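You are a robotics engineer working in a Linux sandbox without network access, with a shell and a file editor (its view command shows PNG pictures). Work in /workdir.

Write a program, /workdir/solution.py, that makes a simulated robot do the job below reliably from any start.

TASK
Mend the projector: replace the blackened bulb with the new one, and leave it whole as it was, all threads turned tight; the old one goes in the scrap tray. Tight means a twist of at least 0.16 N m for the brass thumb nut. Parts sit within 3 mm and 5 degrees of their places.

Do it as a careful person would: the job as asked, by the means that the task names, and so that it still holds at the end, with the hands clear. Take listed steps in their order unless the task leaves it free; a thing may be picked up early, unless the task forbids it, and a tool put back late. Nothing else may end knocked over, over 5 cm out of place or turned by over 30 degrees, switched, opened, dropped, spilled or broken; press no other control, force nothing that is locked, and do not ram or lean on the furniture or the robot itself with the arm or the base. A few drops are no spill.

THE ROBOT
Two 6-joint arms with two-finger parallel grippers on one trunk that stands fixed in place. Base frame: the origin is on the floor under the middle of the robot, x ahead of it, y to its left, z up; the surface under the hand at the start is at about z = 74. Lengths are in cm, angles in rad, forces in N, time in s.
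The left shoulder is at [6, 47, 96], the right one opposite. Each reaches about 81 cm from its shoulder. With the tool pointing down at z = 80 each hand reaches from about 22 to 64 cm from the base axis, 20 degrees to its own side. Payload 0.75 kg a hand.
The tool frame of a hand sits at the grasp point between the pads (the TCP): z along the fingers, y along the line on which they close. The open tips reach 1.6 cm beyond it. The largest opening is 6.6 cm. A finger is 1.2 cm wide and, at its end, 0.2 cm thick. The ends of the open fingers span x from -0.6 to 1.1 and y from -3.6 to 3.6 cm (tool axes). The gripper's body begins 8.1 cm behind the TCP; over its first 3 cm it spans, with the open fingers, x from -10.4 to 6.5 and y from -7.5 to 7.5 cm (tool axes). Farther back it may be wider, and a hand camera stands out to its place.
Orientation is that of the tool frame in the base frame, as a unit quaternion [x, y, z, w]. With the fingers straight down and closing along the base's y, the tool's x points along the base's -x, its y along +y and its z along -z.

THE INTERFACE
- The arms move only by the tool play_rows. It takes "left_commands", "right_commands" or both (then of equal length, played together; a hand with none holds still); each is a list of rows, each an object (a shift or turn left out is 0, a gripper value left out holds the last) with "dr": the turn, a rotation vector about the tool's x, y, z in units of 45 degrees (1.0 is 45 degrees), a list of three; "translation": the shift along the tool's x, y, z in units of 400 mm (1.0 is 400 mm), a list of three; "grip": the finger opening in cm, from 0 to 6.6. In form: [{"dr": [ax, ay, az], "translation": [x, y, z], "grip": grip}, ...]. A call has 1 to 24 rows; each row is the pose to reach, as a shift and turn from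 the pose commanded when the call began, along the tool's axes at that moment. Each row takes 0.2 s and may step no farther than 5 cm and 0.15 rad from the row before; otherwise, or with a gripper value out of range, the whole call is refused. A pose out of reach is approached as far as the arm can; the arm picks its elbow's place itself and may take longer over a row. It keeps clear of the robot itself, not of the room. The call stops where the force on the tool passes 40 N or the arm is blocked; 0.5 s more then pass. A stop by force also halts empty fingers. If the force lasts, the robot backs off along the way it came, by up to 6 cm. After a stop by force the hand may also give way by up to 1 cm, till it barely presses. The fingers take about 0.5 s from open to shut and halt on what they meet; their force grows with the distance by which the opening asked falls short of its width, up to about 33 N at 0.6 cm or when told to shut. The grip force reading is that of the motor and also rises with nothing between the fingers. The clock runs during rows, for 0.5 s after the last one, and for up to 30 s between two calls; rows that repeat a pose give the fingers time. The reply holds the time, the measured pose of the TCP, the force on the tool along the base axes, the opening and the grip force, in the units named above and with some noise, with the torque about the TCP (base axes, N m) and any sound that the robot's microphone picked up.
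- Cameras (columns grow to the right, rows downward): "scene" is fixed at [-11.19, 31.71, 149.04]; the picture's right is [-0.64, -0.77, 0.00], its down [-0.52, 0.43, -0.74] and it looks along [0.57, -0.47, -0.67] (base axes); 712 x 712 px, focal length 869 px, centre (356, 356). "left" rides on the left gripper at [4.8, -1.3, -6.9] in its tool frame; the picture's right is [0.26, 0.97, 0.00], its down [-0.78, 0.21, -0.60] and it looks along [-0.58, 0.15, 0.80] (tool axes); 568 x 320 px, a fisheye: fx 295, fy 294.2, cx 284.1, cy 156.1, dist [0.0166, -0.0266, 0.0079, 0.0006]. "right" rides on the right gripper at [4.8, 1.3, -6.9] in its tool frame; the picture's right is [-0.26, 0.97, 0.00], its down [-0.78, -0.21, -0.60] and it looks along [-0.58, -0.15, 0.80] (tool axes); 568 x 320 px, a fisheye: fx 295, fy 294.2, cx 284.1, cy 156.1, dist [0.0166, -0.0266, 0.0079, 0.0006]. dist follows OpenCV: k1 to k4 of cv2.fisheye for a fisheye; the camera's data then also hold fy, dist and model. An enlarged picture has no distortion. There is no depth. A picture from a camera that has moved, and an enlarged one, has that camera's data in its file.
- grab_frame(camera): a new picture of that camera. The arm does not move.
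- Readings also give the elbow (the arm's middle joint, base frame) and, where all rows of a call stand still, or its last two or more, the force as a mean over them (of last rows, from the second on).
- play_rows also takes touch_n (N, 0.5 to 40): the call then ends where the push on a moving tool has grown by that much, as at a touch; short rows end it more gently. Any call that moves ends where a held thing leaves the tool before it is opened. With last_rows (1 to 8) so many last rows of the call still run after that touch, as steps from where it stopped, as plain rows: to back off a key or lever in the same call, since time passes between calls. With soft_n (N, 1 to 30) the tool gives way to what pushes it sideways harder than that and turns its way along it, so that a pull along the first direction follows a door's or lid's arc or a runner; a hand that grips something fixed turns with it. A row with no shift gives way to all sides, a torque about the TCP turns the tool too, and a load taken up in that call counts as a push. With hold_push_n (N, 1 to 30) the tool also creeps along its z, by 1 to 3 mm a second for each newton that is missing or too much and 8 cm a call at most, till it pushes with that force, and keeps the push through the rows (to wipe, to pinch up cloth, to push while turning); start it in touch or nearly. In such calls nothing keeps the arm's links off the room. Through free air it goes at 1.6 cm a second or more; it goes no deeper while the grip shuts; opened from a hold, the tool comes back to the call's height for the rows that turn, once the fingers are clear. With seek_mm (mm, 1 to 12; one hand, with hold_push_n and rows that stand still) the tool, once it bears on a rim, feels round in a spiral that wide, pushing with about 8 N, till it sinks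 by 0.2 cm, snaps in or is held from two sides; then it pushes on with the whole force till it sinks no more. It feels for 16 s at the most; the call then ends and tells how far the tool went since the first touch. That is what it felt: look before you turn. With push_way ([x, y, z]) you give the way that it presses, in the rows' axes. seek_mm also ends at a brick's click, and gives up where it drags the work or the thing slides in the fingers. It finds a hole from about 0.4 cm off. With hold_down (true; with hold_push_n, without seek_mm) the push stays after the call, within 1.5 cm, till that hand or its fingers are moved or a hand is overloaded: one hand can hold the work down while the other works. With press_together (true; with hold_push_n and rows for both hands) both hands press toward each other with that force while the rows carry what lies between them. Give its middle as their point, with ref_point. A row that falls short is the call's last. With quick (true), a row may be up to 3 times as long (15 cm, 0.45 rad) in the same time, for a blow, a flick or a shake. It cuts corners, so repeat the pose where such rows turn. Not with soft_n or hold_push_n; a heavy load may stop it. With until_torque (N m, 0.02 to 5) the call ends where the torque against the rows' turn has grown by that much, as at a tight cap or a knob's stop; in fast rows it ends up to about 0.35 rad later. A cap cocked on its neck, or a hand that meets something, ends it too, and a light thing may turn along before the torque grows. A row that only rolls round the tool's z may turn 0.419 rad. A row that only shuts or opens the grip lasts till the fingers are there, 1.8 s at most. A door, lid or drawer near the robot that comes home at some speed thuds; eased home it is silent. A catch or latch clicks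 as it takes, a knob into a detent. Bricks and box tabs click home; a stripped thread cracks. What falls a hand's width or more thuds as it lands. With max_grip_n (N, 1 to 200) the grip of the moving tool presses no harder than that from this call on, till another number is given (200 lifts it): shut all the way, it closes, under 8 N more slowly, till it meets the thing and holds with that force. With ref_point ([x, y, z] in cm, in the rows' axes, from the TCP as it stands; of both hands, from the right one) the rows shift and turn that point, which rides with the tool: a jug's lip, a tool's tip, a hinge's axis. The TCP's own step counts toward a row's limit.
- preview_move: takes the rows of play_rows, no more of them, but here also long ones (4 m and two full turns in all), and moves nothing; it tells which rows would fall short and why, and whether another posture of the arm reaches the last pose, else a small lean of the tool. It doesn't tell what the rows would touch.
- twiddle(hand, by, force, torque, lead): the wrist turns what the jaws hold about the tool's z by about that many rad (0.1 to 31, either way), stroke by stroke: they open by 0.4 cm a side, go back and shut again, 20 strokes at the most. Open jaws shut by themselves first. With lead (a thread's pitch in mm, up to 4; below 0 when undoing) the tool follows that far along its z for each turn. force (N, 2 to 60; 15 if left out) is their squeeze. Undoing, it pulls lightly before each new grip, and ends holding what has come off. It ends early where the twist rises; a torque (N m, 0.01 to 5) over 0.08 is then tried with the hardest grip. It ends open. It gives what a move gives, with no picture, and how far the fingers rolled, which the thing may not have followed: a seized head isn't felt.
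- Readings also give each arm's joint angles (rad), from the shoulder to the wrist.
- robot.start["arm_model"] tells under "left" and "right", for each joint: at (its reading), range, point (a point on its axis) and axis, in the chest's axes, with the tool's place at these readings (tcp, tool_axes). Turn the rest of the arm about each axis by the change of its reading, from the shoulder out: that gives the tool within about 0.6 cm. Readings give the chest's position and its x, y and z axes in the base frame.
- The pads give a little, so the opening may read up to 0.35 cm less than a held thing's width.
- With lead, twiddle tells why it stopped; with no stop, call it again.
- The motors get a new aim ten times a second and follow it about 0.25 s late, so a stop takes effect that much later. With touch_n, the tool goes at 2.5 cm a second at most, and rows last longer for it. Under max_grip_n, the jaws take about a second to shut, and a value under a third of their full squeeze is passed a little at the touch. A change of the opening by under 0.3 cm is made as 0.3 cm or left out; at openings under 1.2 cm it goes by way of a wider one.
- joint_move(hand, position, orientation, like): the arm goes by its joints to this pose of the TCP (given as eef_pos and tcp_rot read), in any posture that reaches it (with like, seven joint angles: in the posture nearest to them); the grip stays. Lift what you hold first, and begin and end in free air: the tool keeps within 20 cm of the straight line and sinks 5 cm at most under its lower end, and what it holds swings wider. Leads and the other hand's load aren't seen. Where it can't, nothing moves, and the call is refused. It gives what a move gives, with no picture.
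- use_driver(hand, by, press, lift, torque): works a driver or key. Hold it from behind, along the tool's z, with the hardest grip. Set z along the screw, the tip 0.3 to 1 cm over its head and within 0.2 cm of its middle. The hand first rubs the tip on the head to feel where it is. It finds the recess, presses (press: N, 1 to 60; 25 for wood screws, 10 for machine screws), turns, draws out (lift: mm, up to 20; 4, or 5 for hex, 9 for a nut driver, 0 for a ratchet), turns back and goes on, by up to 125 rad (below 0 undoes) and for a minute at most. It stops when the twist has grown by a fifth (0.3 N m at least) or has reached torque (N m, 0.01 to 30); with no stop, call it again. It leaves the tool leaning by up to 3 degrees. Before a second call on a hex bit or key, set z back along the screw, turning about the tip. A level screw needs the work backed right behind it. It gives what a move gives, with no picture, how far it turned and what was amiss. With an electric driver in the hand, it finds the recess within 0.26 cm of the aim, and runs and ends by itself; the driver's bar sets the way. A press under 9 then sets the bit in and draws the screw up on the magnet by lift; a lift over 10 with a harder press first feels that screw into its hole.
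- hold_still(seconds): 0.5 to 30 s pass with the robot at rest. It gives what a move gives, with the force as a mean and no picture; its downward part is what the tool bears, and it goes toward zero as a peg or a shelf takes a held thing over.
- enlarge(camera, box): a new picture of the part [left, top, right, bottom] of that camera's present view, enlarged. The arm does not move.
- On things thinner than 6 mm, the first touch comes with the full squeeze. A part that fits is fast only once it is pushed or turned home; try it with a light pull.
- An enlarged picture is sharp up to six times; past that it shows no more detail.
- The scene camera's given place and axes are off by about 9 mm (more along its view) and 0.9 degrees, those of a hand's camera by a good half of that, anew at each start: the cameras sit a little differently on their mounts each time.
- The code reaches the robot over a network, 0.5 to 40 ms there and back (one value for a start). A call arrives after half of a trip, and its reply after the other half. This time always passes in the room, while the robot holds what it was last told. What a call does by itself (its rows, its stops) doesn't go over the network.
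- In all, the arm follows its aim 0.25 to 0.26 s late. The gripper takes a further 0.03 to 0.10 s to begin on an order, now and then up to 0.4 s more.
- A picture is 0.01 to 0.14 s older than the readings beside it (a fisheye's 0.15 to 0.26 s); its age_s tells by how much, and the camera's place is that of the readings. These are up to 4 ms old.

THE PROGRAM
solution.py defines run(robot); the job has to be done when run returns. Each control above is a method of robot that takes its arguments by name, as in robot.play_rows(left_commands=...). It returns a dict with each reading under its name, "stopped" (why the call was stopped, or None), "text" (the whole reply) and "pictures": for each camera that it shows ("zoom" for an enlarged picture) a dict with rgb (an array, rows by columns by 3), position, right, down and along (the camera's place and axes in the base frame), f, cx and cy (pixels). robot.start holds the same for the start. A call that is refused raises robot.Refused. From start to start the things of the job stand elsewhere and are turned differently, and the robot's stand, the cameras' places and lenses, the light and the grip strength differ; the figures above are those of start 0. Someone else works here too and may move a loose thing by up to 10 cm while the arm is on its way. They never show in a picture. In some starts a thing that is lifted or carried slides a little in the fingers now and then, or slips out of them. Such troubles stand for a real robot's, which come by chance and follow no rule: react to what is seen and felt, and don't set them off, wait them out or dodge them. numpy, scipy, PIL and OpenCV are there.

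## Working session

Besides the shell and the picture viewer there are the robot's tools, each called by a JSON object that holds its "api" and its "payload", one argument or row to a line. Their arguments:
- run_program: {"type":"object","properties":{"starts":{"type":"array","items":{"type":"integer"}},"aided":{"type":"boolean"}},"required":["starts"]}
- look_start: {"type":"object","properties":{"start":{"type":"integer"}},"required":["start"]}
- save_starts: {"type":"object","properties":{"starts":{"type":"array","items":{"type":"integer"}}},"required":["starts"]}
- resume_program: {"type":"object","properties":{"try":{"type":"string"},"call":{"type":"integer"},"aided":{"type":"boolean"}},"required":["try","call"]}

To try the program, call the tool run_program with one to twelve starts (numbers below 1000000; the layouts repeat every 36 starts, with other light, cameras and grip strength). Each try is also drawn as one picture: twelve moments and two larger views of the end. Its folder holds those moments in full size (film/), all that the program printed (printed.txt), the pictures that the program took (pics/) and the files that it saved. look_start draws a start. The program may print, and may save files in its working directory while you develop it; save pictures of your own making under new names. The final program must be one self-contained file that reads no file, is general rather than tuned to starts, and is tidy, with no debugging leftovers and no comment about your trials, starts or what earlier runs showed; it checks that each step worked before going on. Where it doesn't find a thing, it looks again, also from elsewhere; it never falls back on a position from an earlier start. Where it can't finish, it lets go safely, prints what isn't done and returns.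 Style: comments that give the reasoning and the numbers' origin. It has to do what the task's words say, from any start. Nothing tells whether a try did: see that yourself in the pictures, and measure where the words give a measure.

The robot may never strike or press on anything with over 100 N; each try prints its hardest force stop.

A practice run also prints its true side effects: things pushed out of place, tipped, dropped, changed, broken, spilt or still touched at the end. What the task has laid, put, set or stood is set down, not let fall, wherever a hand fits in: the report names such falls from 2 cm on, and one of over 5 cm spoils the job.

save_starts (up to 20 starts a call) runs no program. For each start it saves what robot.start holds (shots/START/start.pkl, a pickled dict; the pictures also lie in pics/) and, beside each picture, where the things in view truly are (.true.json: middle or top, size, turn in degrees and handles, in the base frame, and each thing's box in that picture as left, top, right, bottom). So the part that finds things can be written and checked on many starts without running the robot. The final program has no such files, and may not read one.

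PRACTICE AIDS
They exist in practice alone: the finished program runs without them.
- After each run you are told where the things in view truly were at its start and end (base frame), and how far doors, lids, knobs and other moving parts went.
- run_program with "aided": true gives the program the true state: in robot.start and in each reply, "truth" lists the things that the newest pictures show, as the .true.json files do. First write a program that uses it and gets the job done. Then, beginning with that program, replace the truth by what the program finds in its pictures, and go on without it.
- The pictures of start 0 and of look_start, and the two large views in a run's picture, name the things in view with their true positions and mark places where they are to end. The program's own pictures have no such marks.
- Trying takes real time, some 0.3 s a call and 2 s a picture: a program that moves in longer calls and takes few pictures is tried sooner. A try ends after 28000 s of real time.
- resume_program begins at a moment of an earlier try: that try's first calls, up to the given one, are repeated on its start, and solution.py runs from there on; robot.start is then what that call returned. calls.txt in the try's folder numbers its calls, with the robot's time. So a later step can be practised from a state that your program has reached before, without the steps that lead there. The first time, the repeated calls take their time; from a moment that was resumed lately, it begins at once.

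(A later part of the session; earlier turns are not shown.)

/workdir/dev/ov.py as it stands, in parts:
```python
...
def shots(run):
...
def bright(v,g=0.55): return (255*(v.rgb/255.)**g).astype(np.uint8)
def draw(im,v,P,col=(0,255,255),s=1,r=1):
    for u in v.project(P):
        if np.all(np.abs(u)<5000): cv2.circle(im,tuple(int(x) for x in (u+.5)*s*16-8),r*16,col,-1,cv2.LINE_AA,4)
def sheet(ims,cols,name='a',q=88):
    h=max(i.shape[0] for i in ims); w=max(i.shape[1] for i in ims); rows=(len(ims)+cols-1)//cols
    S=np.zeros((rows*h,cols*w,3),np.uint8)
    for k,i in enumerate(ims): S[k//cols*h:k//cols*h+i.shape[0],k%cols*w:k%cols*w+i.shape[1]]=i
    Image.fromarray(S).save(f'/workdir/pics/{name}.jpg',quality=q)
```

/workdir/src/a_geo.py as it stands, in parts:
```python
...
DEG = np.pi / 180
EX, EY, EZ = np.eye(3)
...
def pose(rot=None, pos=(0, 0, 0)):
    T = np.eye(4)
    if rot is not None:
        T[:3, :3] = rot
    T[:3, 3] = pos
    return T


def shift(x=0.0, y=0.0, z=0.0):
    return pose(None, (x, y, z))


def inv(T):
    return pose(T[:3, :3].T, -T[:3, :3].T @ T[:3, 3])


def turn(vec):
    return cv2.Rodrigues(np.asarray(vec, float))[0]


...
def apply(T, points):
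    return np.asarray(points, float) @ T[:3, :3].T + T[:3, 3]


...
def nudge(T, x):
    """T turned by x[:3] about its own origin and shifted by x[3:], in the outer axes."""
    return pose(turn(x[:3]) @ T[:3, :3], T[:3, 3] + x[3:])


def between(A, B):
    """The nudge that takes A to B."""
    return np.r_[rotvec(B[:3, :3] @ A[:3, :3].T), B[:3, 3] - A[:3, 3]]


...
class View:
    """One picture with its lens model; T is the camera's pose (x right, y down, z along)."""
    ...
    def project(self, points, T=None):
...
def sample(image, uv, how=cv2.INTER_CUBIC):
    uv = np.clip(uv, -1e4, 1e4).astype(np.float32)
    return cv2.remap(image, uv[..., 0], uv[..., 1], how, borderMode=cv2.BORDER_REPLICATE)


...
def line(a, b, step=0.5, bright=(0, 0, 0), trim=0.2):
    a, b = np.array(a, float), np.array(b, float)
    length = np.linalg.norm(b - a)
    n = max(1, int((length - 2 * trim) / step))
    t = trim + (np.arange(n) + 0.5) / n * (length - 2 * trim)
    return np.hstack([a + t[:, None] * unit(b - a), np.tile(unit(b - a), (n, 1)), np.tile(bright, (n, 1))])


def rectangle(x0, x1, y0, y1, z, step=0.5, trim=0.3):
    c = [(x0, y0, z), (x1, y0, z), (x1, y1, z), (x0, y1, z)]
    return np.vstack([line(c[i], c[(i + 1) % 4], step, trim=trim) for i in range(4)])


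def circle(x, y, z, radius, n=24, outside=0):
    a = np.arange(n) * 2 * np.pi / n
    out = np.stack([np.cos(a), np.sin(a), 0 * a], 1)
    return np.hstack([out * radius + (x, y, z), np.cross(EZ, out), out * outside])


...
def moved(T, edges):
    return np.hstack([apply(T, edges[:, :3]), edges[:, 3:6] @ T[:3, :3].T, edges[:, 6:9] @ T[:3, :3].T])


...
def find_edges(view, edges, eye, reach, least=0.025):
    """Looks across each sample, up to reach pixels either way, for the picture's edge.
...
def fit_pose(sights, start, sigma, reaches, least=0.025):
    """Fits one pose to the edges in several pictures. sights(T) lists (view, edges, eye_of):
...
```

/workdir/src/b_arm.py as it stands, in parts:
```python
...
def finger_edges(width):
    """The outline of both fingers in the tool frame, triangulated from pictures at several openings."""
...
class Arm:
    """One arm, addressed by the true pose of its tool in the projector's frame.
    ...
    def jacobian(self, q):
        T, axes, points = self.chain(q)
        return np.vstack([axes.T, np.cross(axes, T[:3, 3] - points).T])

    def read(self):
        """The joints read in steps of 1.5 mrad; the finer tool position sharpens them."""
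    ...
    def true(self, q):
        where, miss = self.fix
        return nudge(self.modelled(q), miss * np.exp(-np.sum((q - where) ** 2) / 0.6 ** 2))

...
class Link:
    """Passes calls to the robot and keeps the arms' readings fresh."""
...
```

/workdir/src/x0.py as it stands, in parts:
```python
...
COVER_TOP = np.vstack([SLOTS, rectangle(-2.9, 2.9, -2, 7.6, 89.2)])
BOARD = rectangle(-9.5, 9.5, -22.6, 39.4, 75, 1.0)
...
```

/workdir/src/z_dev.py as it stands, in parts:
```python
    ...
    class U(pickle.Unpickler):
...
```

```bash
cd /workdir; cat runs/013_start0/trace.txt | cut -c1-200; cat > dev/m2.py <<'E'
exec(open('/workdir/dev/ov.py').read())
S=shots('013_start0')
print([(k,v.kind[:3]) for k,v in S.items()])
Z=[k for k,v in S.items() if v.kind=='enlarge']
sheet([cv2.resize(bright(S[k],.7),(420,420),interpolation=cv2.INTER_AREA) for k in Z],4)
E
python3 dev/m2.py
```

```text
[274] [('new bulb', [32.1, -2.3, 76.3], -43.0, 90), ('ned bulb', [36.2, -13.0, 78.7], -45.0, 53)]
[276] [('new bulb', [32.1, -2.3, 76.3], -43.0, 90), ('ned bulb', [35.5, -12.7, 76.7], -136.0, 90)]
[278] [('new bulb', [32.1, -2.3, 76.3], -43.0, 90), ('ned bulb', [35.5, -12.7, 76.7], -136.0, 90)]
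[(312, 'gra'), (316, 'gra'), (318, 'gra'), (320, 'gra'), (324, 'gra'), (325, 'enl'), (326, 'enl'), (331, 'gra'), (332, 'enl'), (333, 'enl'), (337, 'gra'), (338, 'enl'), (339, 'enl'), (343, 'gra'), (344, 'enl'), (345, 'enl'), (349, 'gra'), (350, 'enl'), (351, 'enl'), (357, 'gra'), (358, 'enl'), (359, 'enl')]
```

View /workdir/pics/a.jpg

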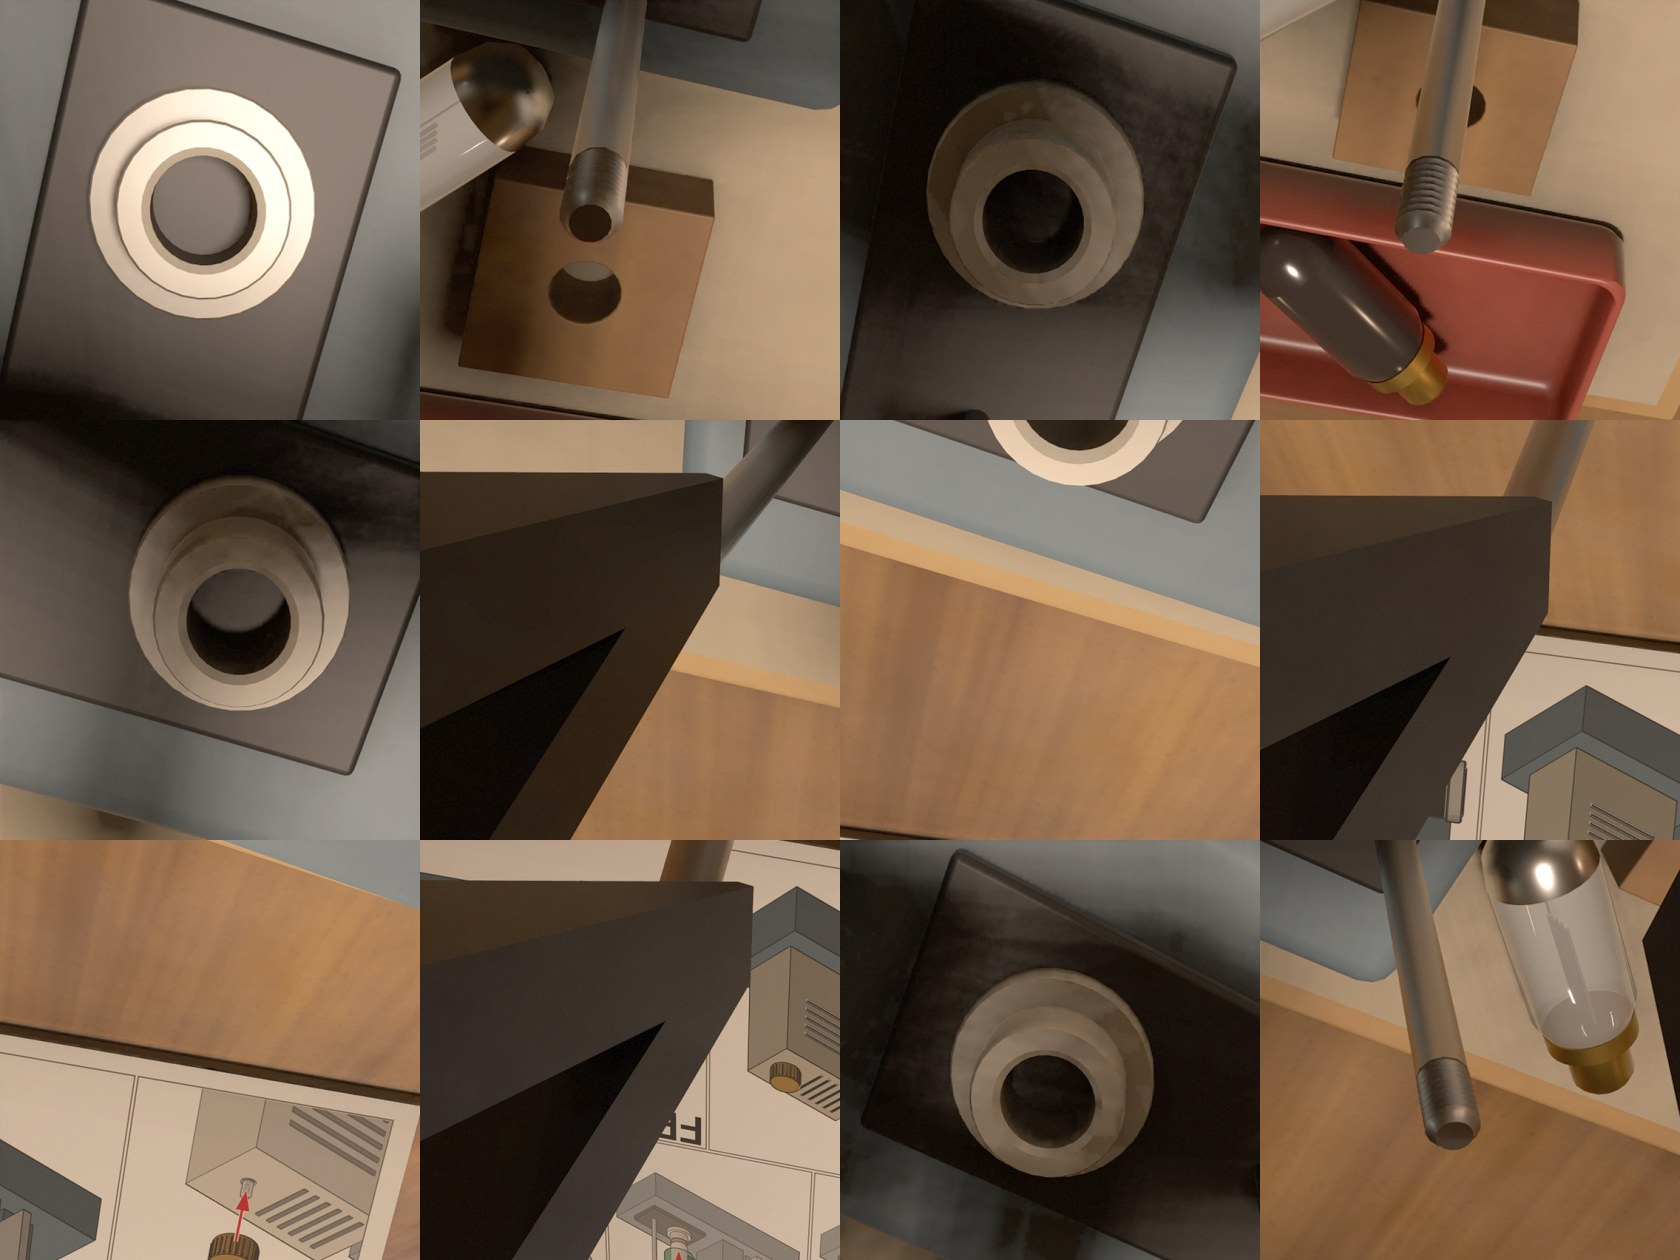

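```bash
cd /workdir; cat > dev/m3.py <<'E'
exec(open('/workdir/dev/ov.py').read())
S=shots('013_start0')
P=pose(turn(EZ*-2*DEG),(-0.3-9.8*np.sin(2*DEG),0.0,0))
V=[S[k] for k in (325,332,338,358)]
for v in V: v.T=inv(P)@v.T
def model(p,eye):
    y,rf,zf,rc,zc,rb,zb,rch=p
    e=eye-[0,y,0]
    far=lambda E:E[((e-E[:,:3])[:,:2]*E[:,:2]).sum(1)<0]
    E=np.vstack([far(circle(0,0,zf,rf,60,-1)),circle(0,0,zb,rb,60,1),far(circle(0,0,zc,rc,60))])
    return np.vstack([moved(shift(0,y),E),rectangle(-2.5,2.5,-1.6,7.2,80,.15)*[1,1,1,1,1,1,0,0,0]])
p=np.array([4.3,1.8,80.3,1.25,81.6,.78,81.45,.9]); X=np.zeros((len(V),6))
# coarse: centre each view on the bore
for i,v in enumerate(V):
    f=fit_pose(lambda T:[(v,model(p,T[:3,3]),lambda X:X)],v.T,(0.003,.4),(12,8,5,3,2)); X[i]=between(v.T,f.T); print(f.good,f.shown,X[i])
for reach in (10,6,4,3):
    F=[]
    for v,x in zip(V,X):
        T=nudge(v.T,x); m,n,ok,_=find_edges(v,model(p,T[:3,3]),T,reach); F.append((m,n,ok,T[:3,3].copy()))
    def res(z):
        r=[]
        for i,v in enumerate(V):
            m,n,ok,e=F[i]; x=z[8+6*i:14+6*i]; E=model(z[:8],e)
            if len(E)!=len(m): return np.ones(N)*1e3
            r+= [((v.project(E[:,:3],nudge(v.T,x))-m)*n).sum(1)[ok], x/np.array([.004]*3+[.3]*3)]
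        return np.concatenate(r+[(z[:8]-p)*.1])
    z=np.r_[p,X.ravel()]; N=len(res(z)); z=least_squares(res,z,loss='cauchy',f_scale=1.5).x; p=z[:8]; X=z[8:].reshape(-1,6); print(p)
ims=[]
for v,x in zip(V,X):
    v.T=nudge(v.T,x); im=bright(v).copy(); draw(im,v,model(p,v.T[:3,3])[:,:3]); draw(im,v,circle(0,p[0],p[4],.9)[:,:3],(255,0,0)); draw(im,v,circle(0,p[0],80,1.8)[:,:3],(255,255,0)); ims.append(im)
# bulb in plan
S2=shots('012_start0')
for v in (S[359],S2[263]):
    a=np.arange(-5.68,5.68,.02); U,W=np.meshgrid(a,a); d=np.array([np.cos(47*DEG),np.sin(47*DEG),0]); n=np.cross(EZ,d)
    Pp=np.array([-4.6,-7.4,76.25])+U[...,None]*d+W[...,None]*n
    im=sample(bright(v,.7),v.project(Pp)).copy()
    for u in range(-5,6):
        for w in range(-3,4): cv2.circle(im,(int((u+5.68)/.02),int((w+5.68)/.02)),1,(0,255,255),-1)
    ims.append(im)
sheet(ims,3)
E
python3 dev/m3.py
```

```text
186 265 [-0.    0.   -0.01 -0.13 -0.21 -0.22]
215 228 [ 0.   -0.   -0.01 -0.03 -0.19 -0.16]
119 206 [ 0.   -0.   -0.    0.05 -0.19  0.25]
148 231 [-0.    0.   -0.    0.05 -0.01  0.15]
[ 4.3   1.8  80.3   1.25 81.6   0.79 81.45  0.9 ]
[ 4.3   1.8  80.3   1.26 81.6   0.79 81.45  0.9 ]
[ 4.33  1.76 80.54  1.26 81.66  0.8  81.49  0.9 ]
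[ 4.34  1.75 80.57  1.26 81.67  0.8  81.5   0.9 ]
```

View /workdir/pics/a.jpg

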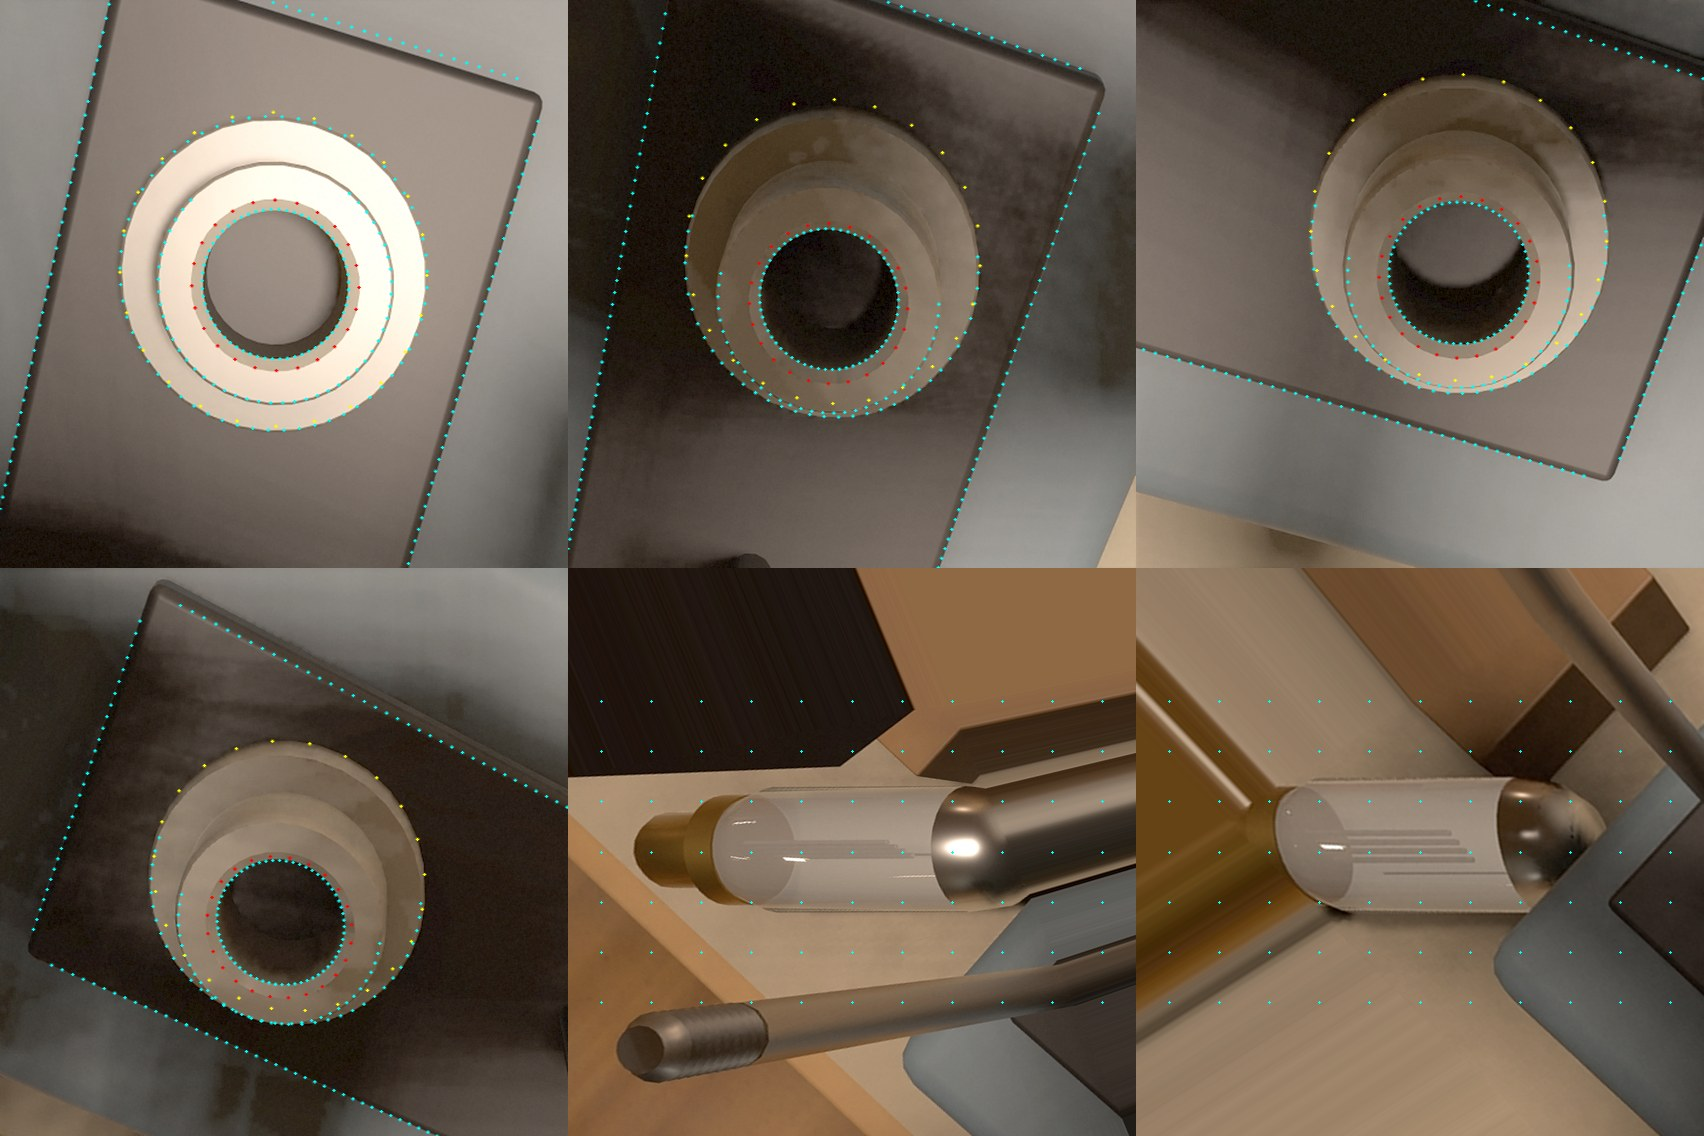

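```bash
cd /workdir
cat > dev/m4.py <<'E'
exec(open('/workdir/dev/ov.py').read())
exec(open('/workdir/src/b_arm.py').read())
exec(open('/workdir/src/x0.py').read())
A=shots('011_start0'); B=shots('012_start0')
v=A[160]; T0=shift(-36.7,-5.0)@v.given
f=fit_pose(lambda T:[(v,np.vstack([BOARD,COVER_TOP]),lambda X:X)],T0,(0.02,1),(12,8,5,3,2)); print(f.good,f.shown,between(T0,f.T))
D=f.T@inv(v.given)
def box(x0,x1,y0,y1,z0,z1):
    E=[rectangle(x0,x1,y0,y1,z,.3,0) for z in (z0,z1)]+[line((x,y,z0),(x,y,z1),.3,trim=0) for x in (x0,x1) for y in (y0,y1)]
    return np.vstack(E)[:,:3]
ims=[]
for v in (A[160],A[206],A[217],B[303]):
    v.T=D@v.given; T=v.est['left']['T']; im=bright(v,.45); s=1
    u=v.project(apply(T,(0,0,-9)))
    if v.kind!='enlarge': s=2.4; im=cv2.resize(im,None,fx=s,fy=s,interpolation=cv2.INTER_CUBIC)
    im=im.copy(); draw(im,v,apply(T,box(-10.4,6.5,-7.5,7.5,-11.1,-8.1)),s=s); draw(im,v,apply(T,box(-10.4,-6,-2.2,2.2,-13.5,-9.5)),(255,255,0),s=s)
    draw(im,v,apply(T,finger_edges(v.est['left']['width'])[:,:3]),(255,0,0),s=s); draw(im,v,apply(T,line((0,0,0),(0,0,-20))[:,:3]),(0,255,0),s=s)
    if s>1:
        x,y=np.clip(u*s-356,0,712*s-713).astype(int); im=im[y:y+712,x:x+712]
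    ims.append(im)
sheet(ims,2)
E
python3 dev/m4.py
```

```text
239 278 [ 0.   -0.   -0.   -0.45  0.09  0.43]
```

View /workdir/pics/a.jpg

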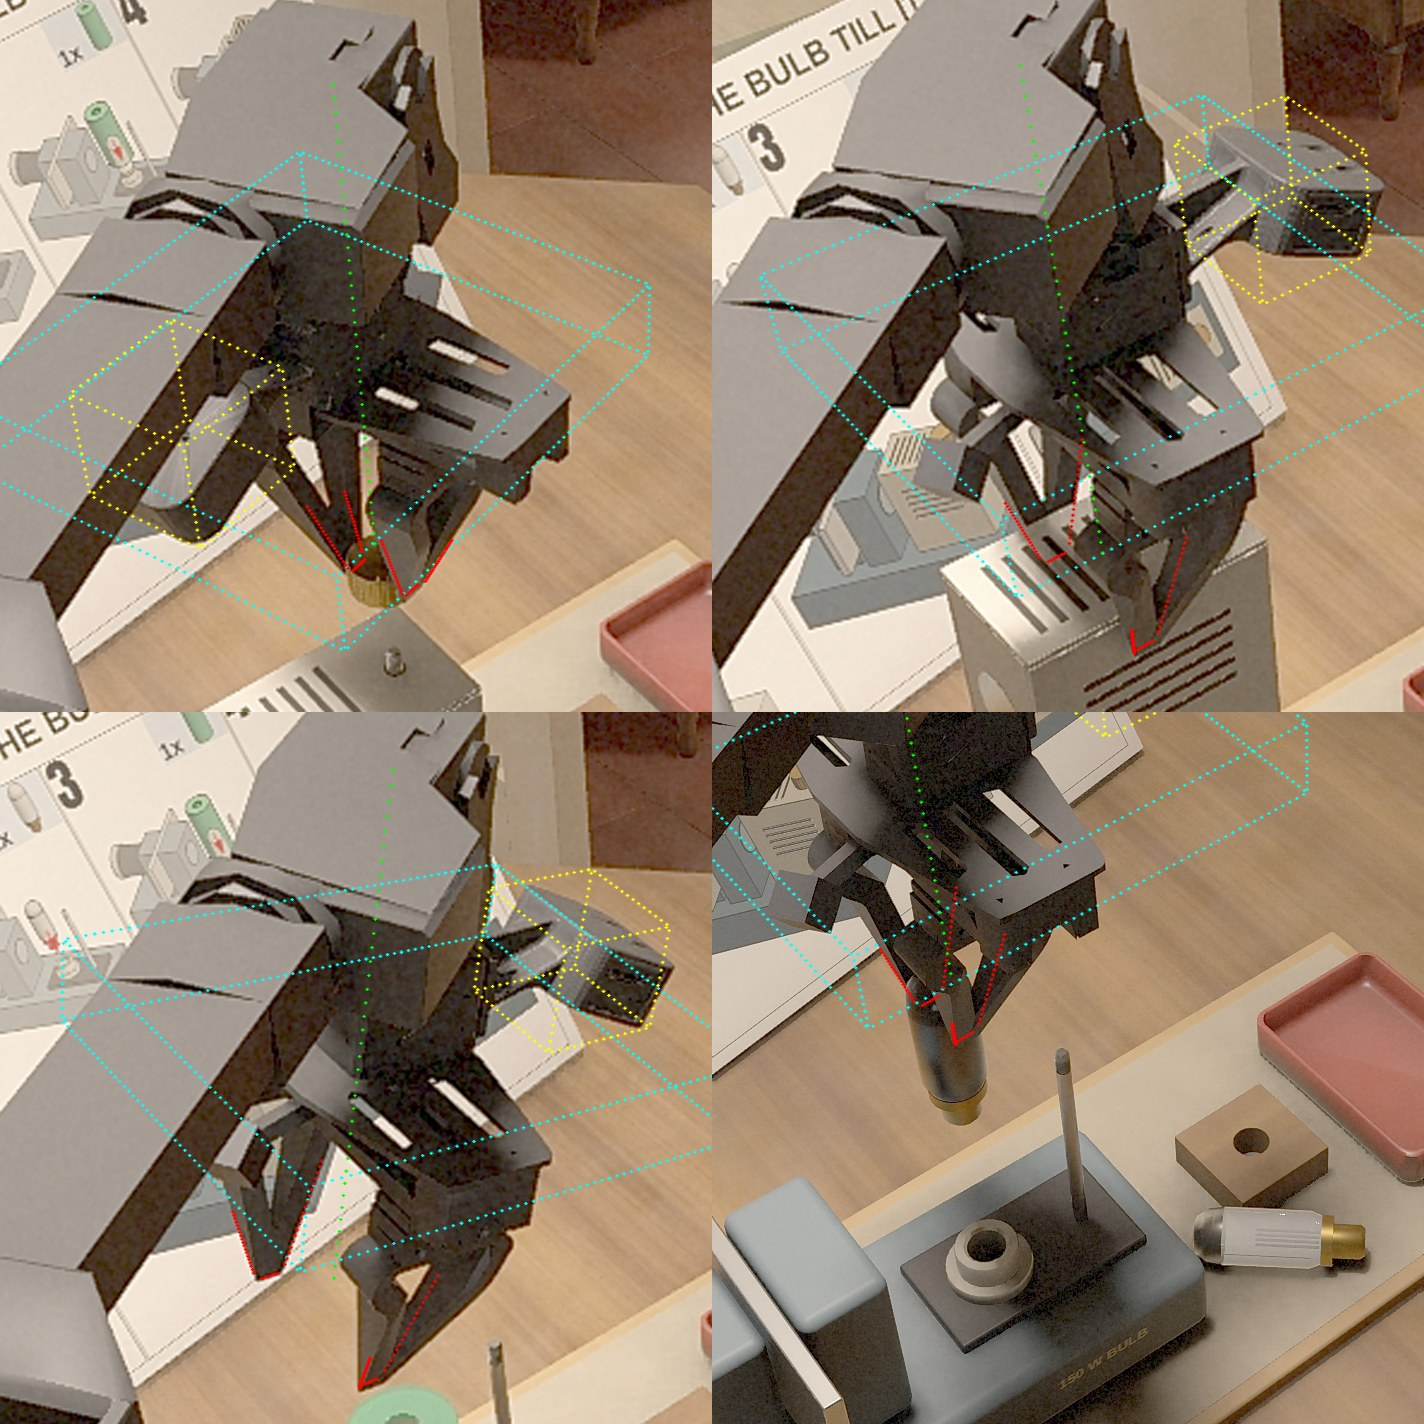

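```bash
cd /workdir; python3 - <<'E'
import json
for s in range(36):
    for c in ['scene','left','right']:
        t=[t for t in json.load(open(f'shots/{s}/pics/000_{c}.true.json'))['things'] if 'leaf' in t['name']]
        if t and s<3: print(t[0]); break
E
cat > dev/m5.py <<'E'
exec(open('/workdir/dev/ov.py').read())
def box(x0,x1,y0,y1,z0,z1,st=.6):
    E=[rectangle(x0,x1,y0,y1,z,st,0) for z in (z0,z1)]+[line((x,y,z0),(x,y,z1),st,trim=0) for x in (x0,x1) for y in (y0,y1)]
    return np.vstack(E)[:,:3]
ims=[]
for s in (1,5,6,7,20,34):
    d=pickle.load(open(f'shots/{s}/start.pkl','rb')); v=View(d['pictures']['scene'])
    th={t['name']:t for c in ['scene','left','right'] for t in json.load(open(f'shots/{s}/pics/000_{c}.true.json'))['things'] if 'centre' in t}
    P=shift(*th['brass thumb nut']['centre'][:2])
    f=fit_pose(lambda T:[(v,moved(P,np.vstack([rectangle(-9.5,9.5,-22.6,39.4,75,1),rectangle(-2.9,2.9,-2,7.6,89.2)])),lambda X:X)],v.T,(0.015,1),(10,6,4,2)); v.T=f.T
    im=bright(v,.5).copy(); draw(im,v,line((17,-60,83.3),(17,60,83.3),2)[:,:3],(255,0,0))
    for b in [(-3.2,3.2,9.8,18,79.4,88),(-6.5,6.5,13.3,14.7,82,88.2),(-2.4,2.4,18,22.7,82,87)]: draw(im,v,apply(P,box(*b)))
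    ims.append(im[:, :])
sheet([cv2.resize(i,(620,620),interpolation=cv2.INTER_AREA) for i in ims],3)
E
python3 dev/m5.py
```

```text
{'name': 'projector leaflet', 'centre': [69.8, 3.4, 87.3], 'size': [42.0, 19.3, 26.5], 'yaw': -78.0, 'tilt': 0, 'foot_top_z': [74.0, 100.5], 'box': [0, 105, 282, 513]}
{'name': 'projector leaflet', 'centre': [62.2, 16.2, 87.3], 'size': [42.0, 19.3, 26.5], 'yaw': -78.0, 'tilt': 0, 'foot_top_z': [74.0, 100.5], 'box': [430, 30, 712, 478]}
```

View /workdir/pics/a.jpg

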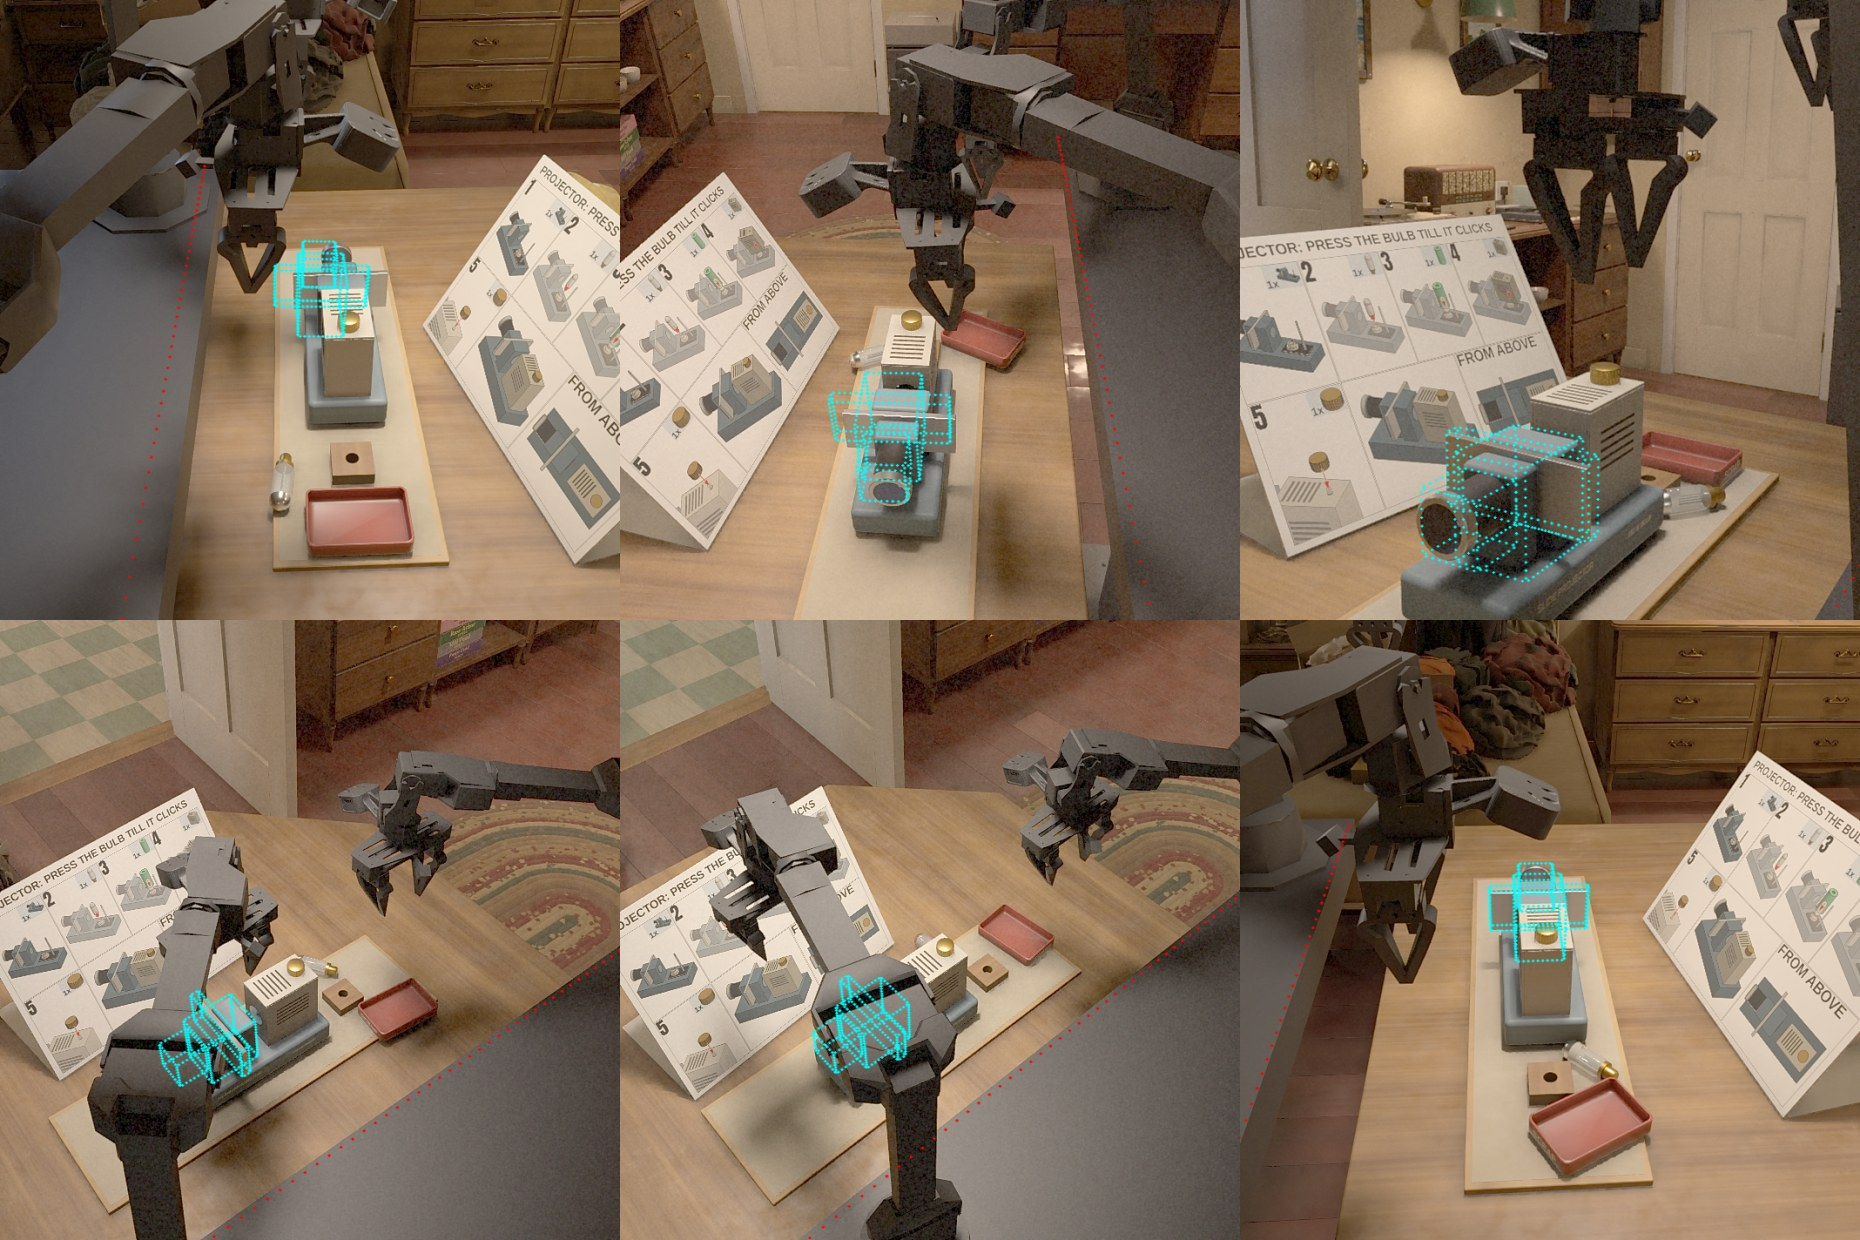

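```bash
cd /workdir; cat > dev/k1.py <<'E'
exec(open('/workdir/dev/ov.py').read())
exec(open('/workdir/src/b_arm.py').read())
class Rb: start=pickle.load(open('/workdir/shots/0/start.pkl','rb'))
link=Link(Rb); A=Arm(link,'left')
X=[];Y=[]
for run in ('011_start0','012_start0','010_start0','013_start0'):
    L=pickle.load(open(f'/workdir/runs/{run}/log.pkl','rb'))
    for (n,kw,d),(n2,kw2,d2) in zip(L,L[1:]):
        if n!='play_rows' or 'left_commands' not in kw: continue
        q=d['est']['left']['q']; aim=d2['est']['left']['aim']
        J=A.jacobian(q); w=np.r_[d['left_wrist_torque'],np.array(d['left_contact_force'])/100]
        X.append(aim-q); Y.append(-J.T@w)
X=np.array(X);Y=np.array(Y)
for j in range(6):
    x,y=X[:,j],Y[:,j]; k=np.abs(x)<.2; p=np.polyfit(y[k],x[k],1); p2=np.polyfit(x[k],y[k],1)
    print(j,'K',round(1/p[0],1),round(p2[0],1),'offset',round(p[1]*1000,1),'res mrad',round(np.std(x[k]-np.polyval(p,y[k]))*1000,1),'torque range',np.percentile(y,[0,5,95,100]),'lag',np.percentile(x*1000,[0,5,95,100]))
for i in np.argsort(-np.abs(Y[:,1]))[:5]: print(X[i]*1000,Y[i])
E
python3 dev/k1.py
```

```text
0 K 344.0 30.0 offset -0.9 res mrad 2.6 torque range [-0.66 -0.45  0.49  0.84] lag [-8.86 -5.63  3.72  6.57]
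1 K 237.5 36.9 offset -9.0 res mrad 10.9 torque range [-7.2  -1.41  1.21  8.06] lag [-33.63 -28.67   5.98  28.44]
2 K 374.9 96.2 offset 2.5 res mrad 6.1 torque range [-4.51 -2.08  2.11  3.27] lag [-24.29 -11.65  11.44  23.37]
3 K 183.8 4.3 offset 5.0 res mrad 4.6 torque range [-0.31 -0.21  0.23  0.42] lag [-20.53  -1.49  11.4   17.36]
4 K 7606.0 3.8 offset -0.9 res mrad 5.4 torque range [-1.71 -1.46  1.57  2.  ] lag [-19.79  -9.32   7.32  15.84]
5 K 22.0 1.5 offset -0.4 res mrad 4.7 torque range [-0.09 -0.04  0.04  0.15] lag [-13.01  -7.92   7.4   18.  ]
[  3.94  28.44  18.16  -6.02 -16.94   3.1 ] [ 0.31  8.06  3.27  0.11 -1.49 -0.04]
[ -6.7  -32.66 -13.53   8.33   7.01  13.84] [-0.11 -7.2  -4.51 -0.05 -0.01  0.15]
[ -6.43 -26.44 -11.5   11.45   8.9   10.59] [ 0.03 -6.58 -3.86  0.11  0.08  0.09]
[-2.02  1.38  3.26  7.24 -1.71  7.45] [-0.66  3.21  0.6  -0.16 -1.01  0.03]
[-2.5  -1.98 10.27  1.68 -1.6  -4.11] [-0.09  3.11  2.23 -0.04  0.43 -0.04]
```

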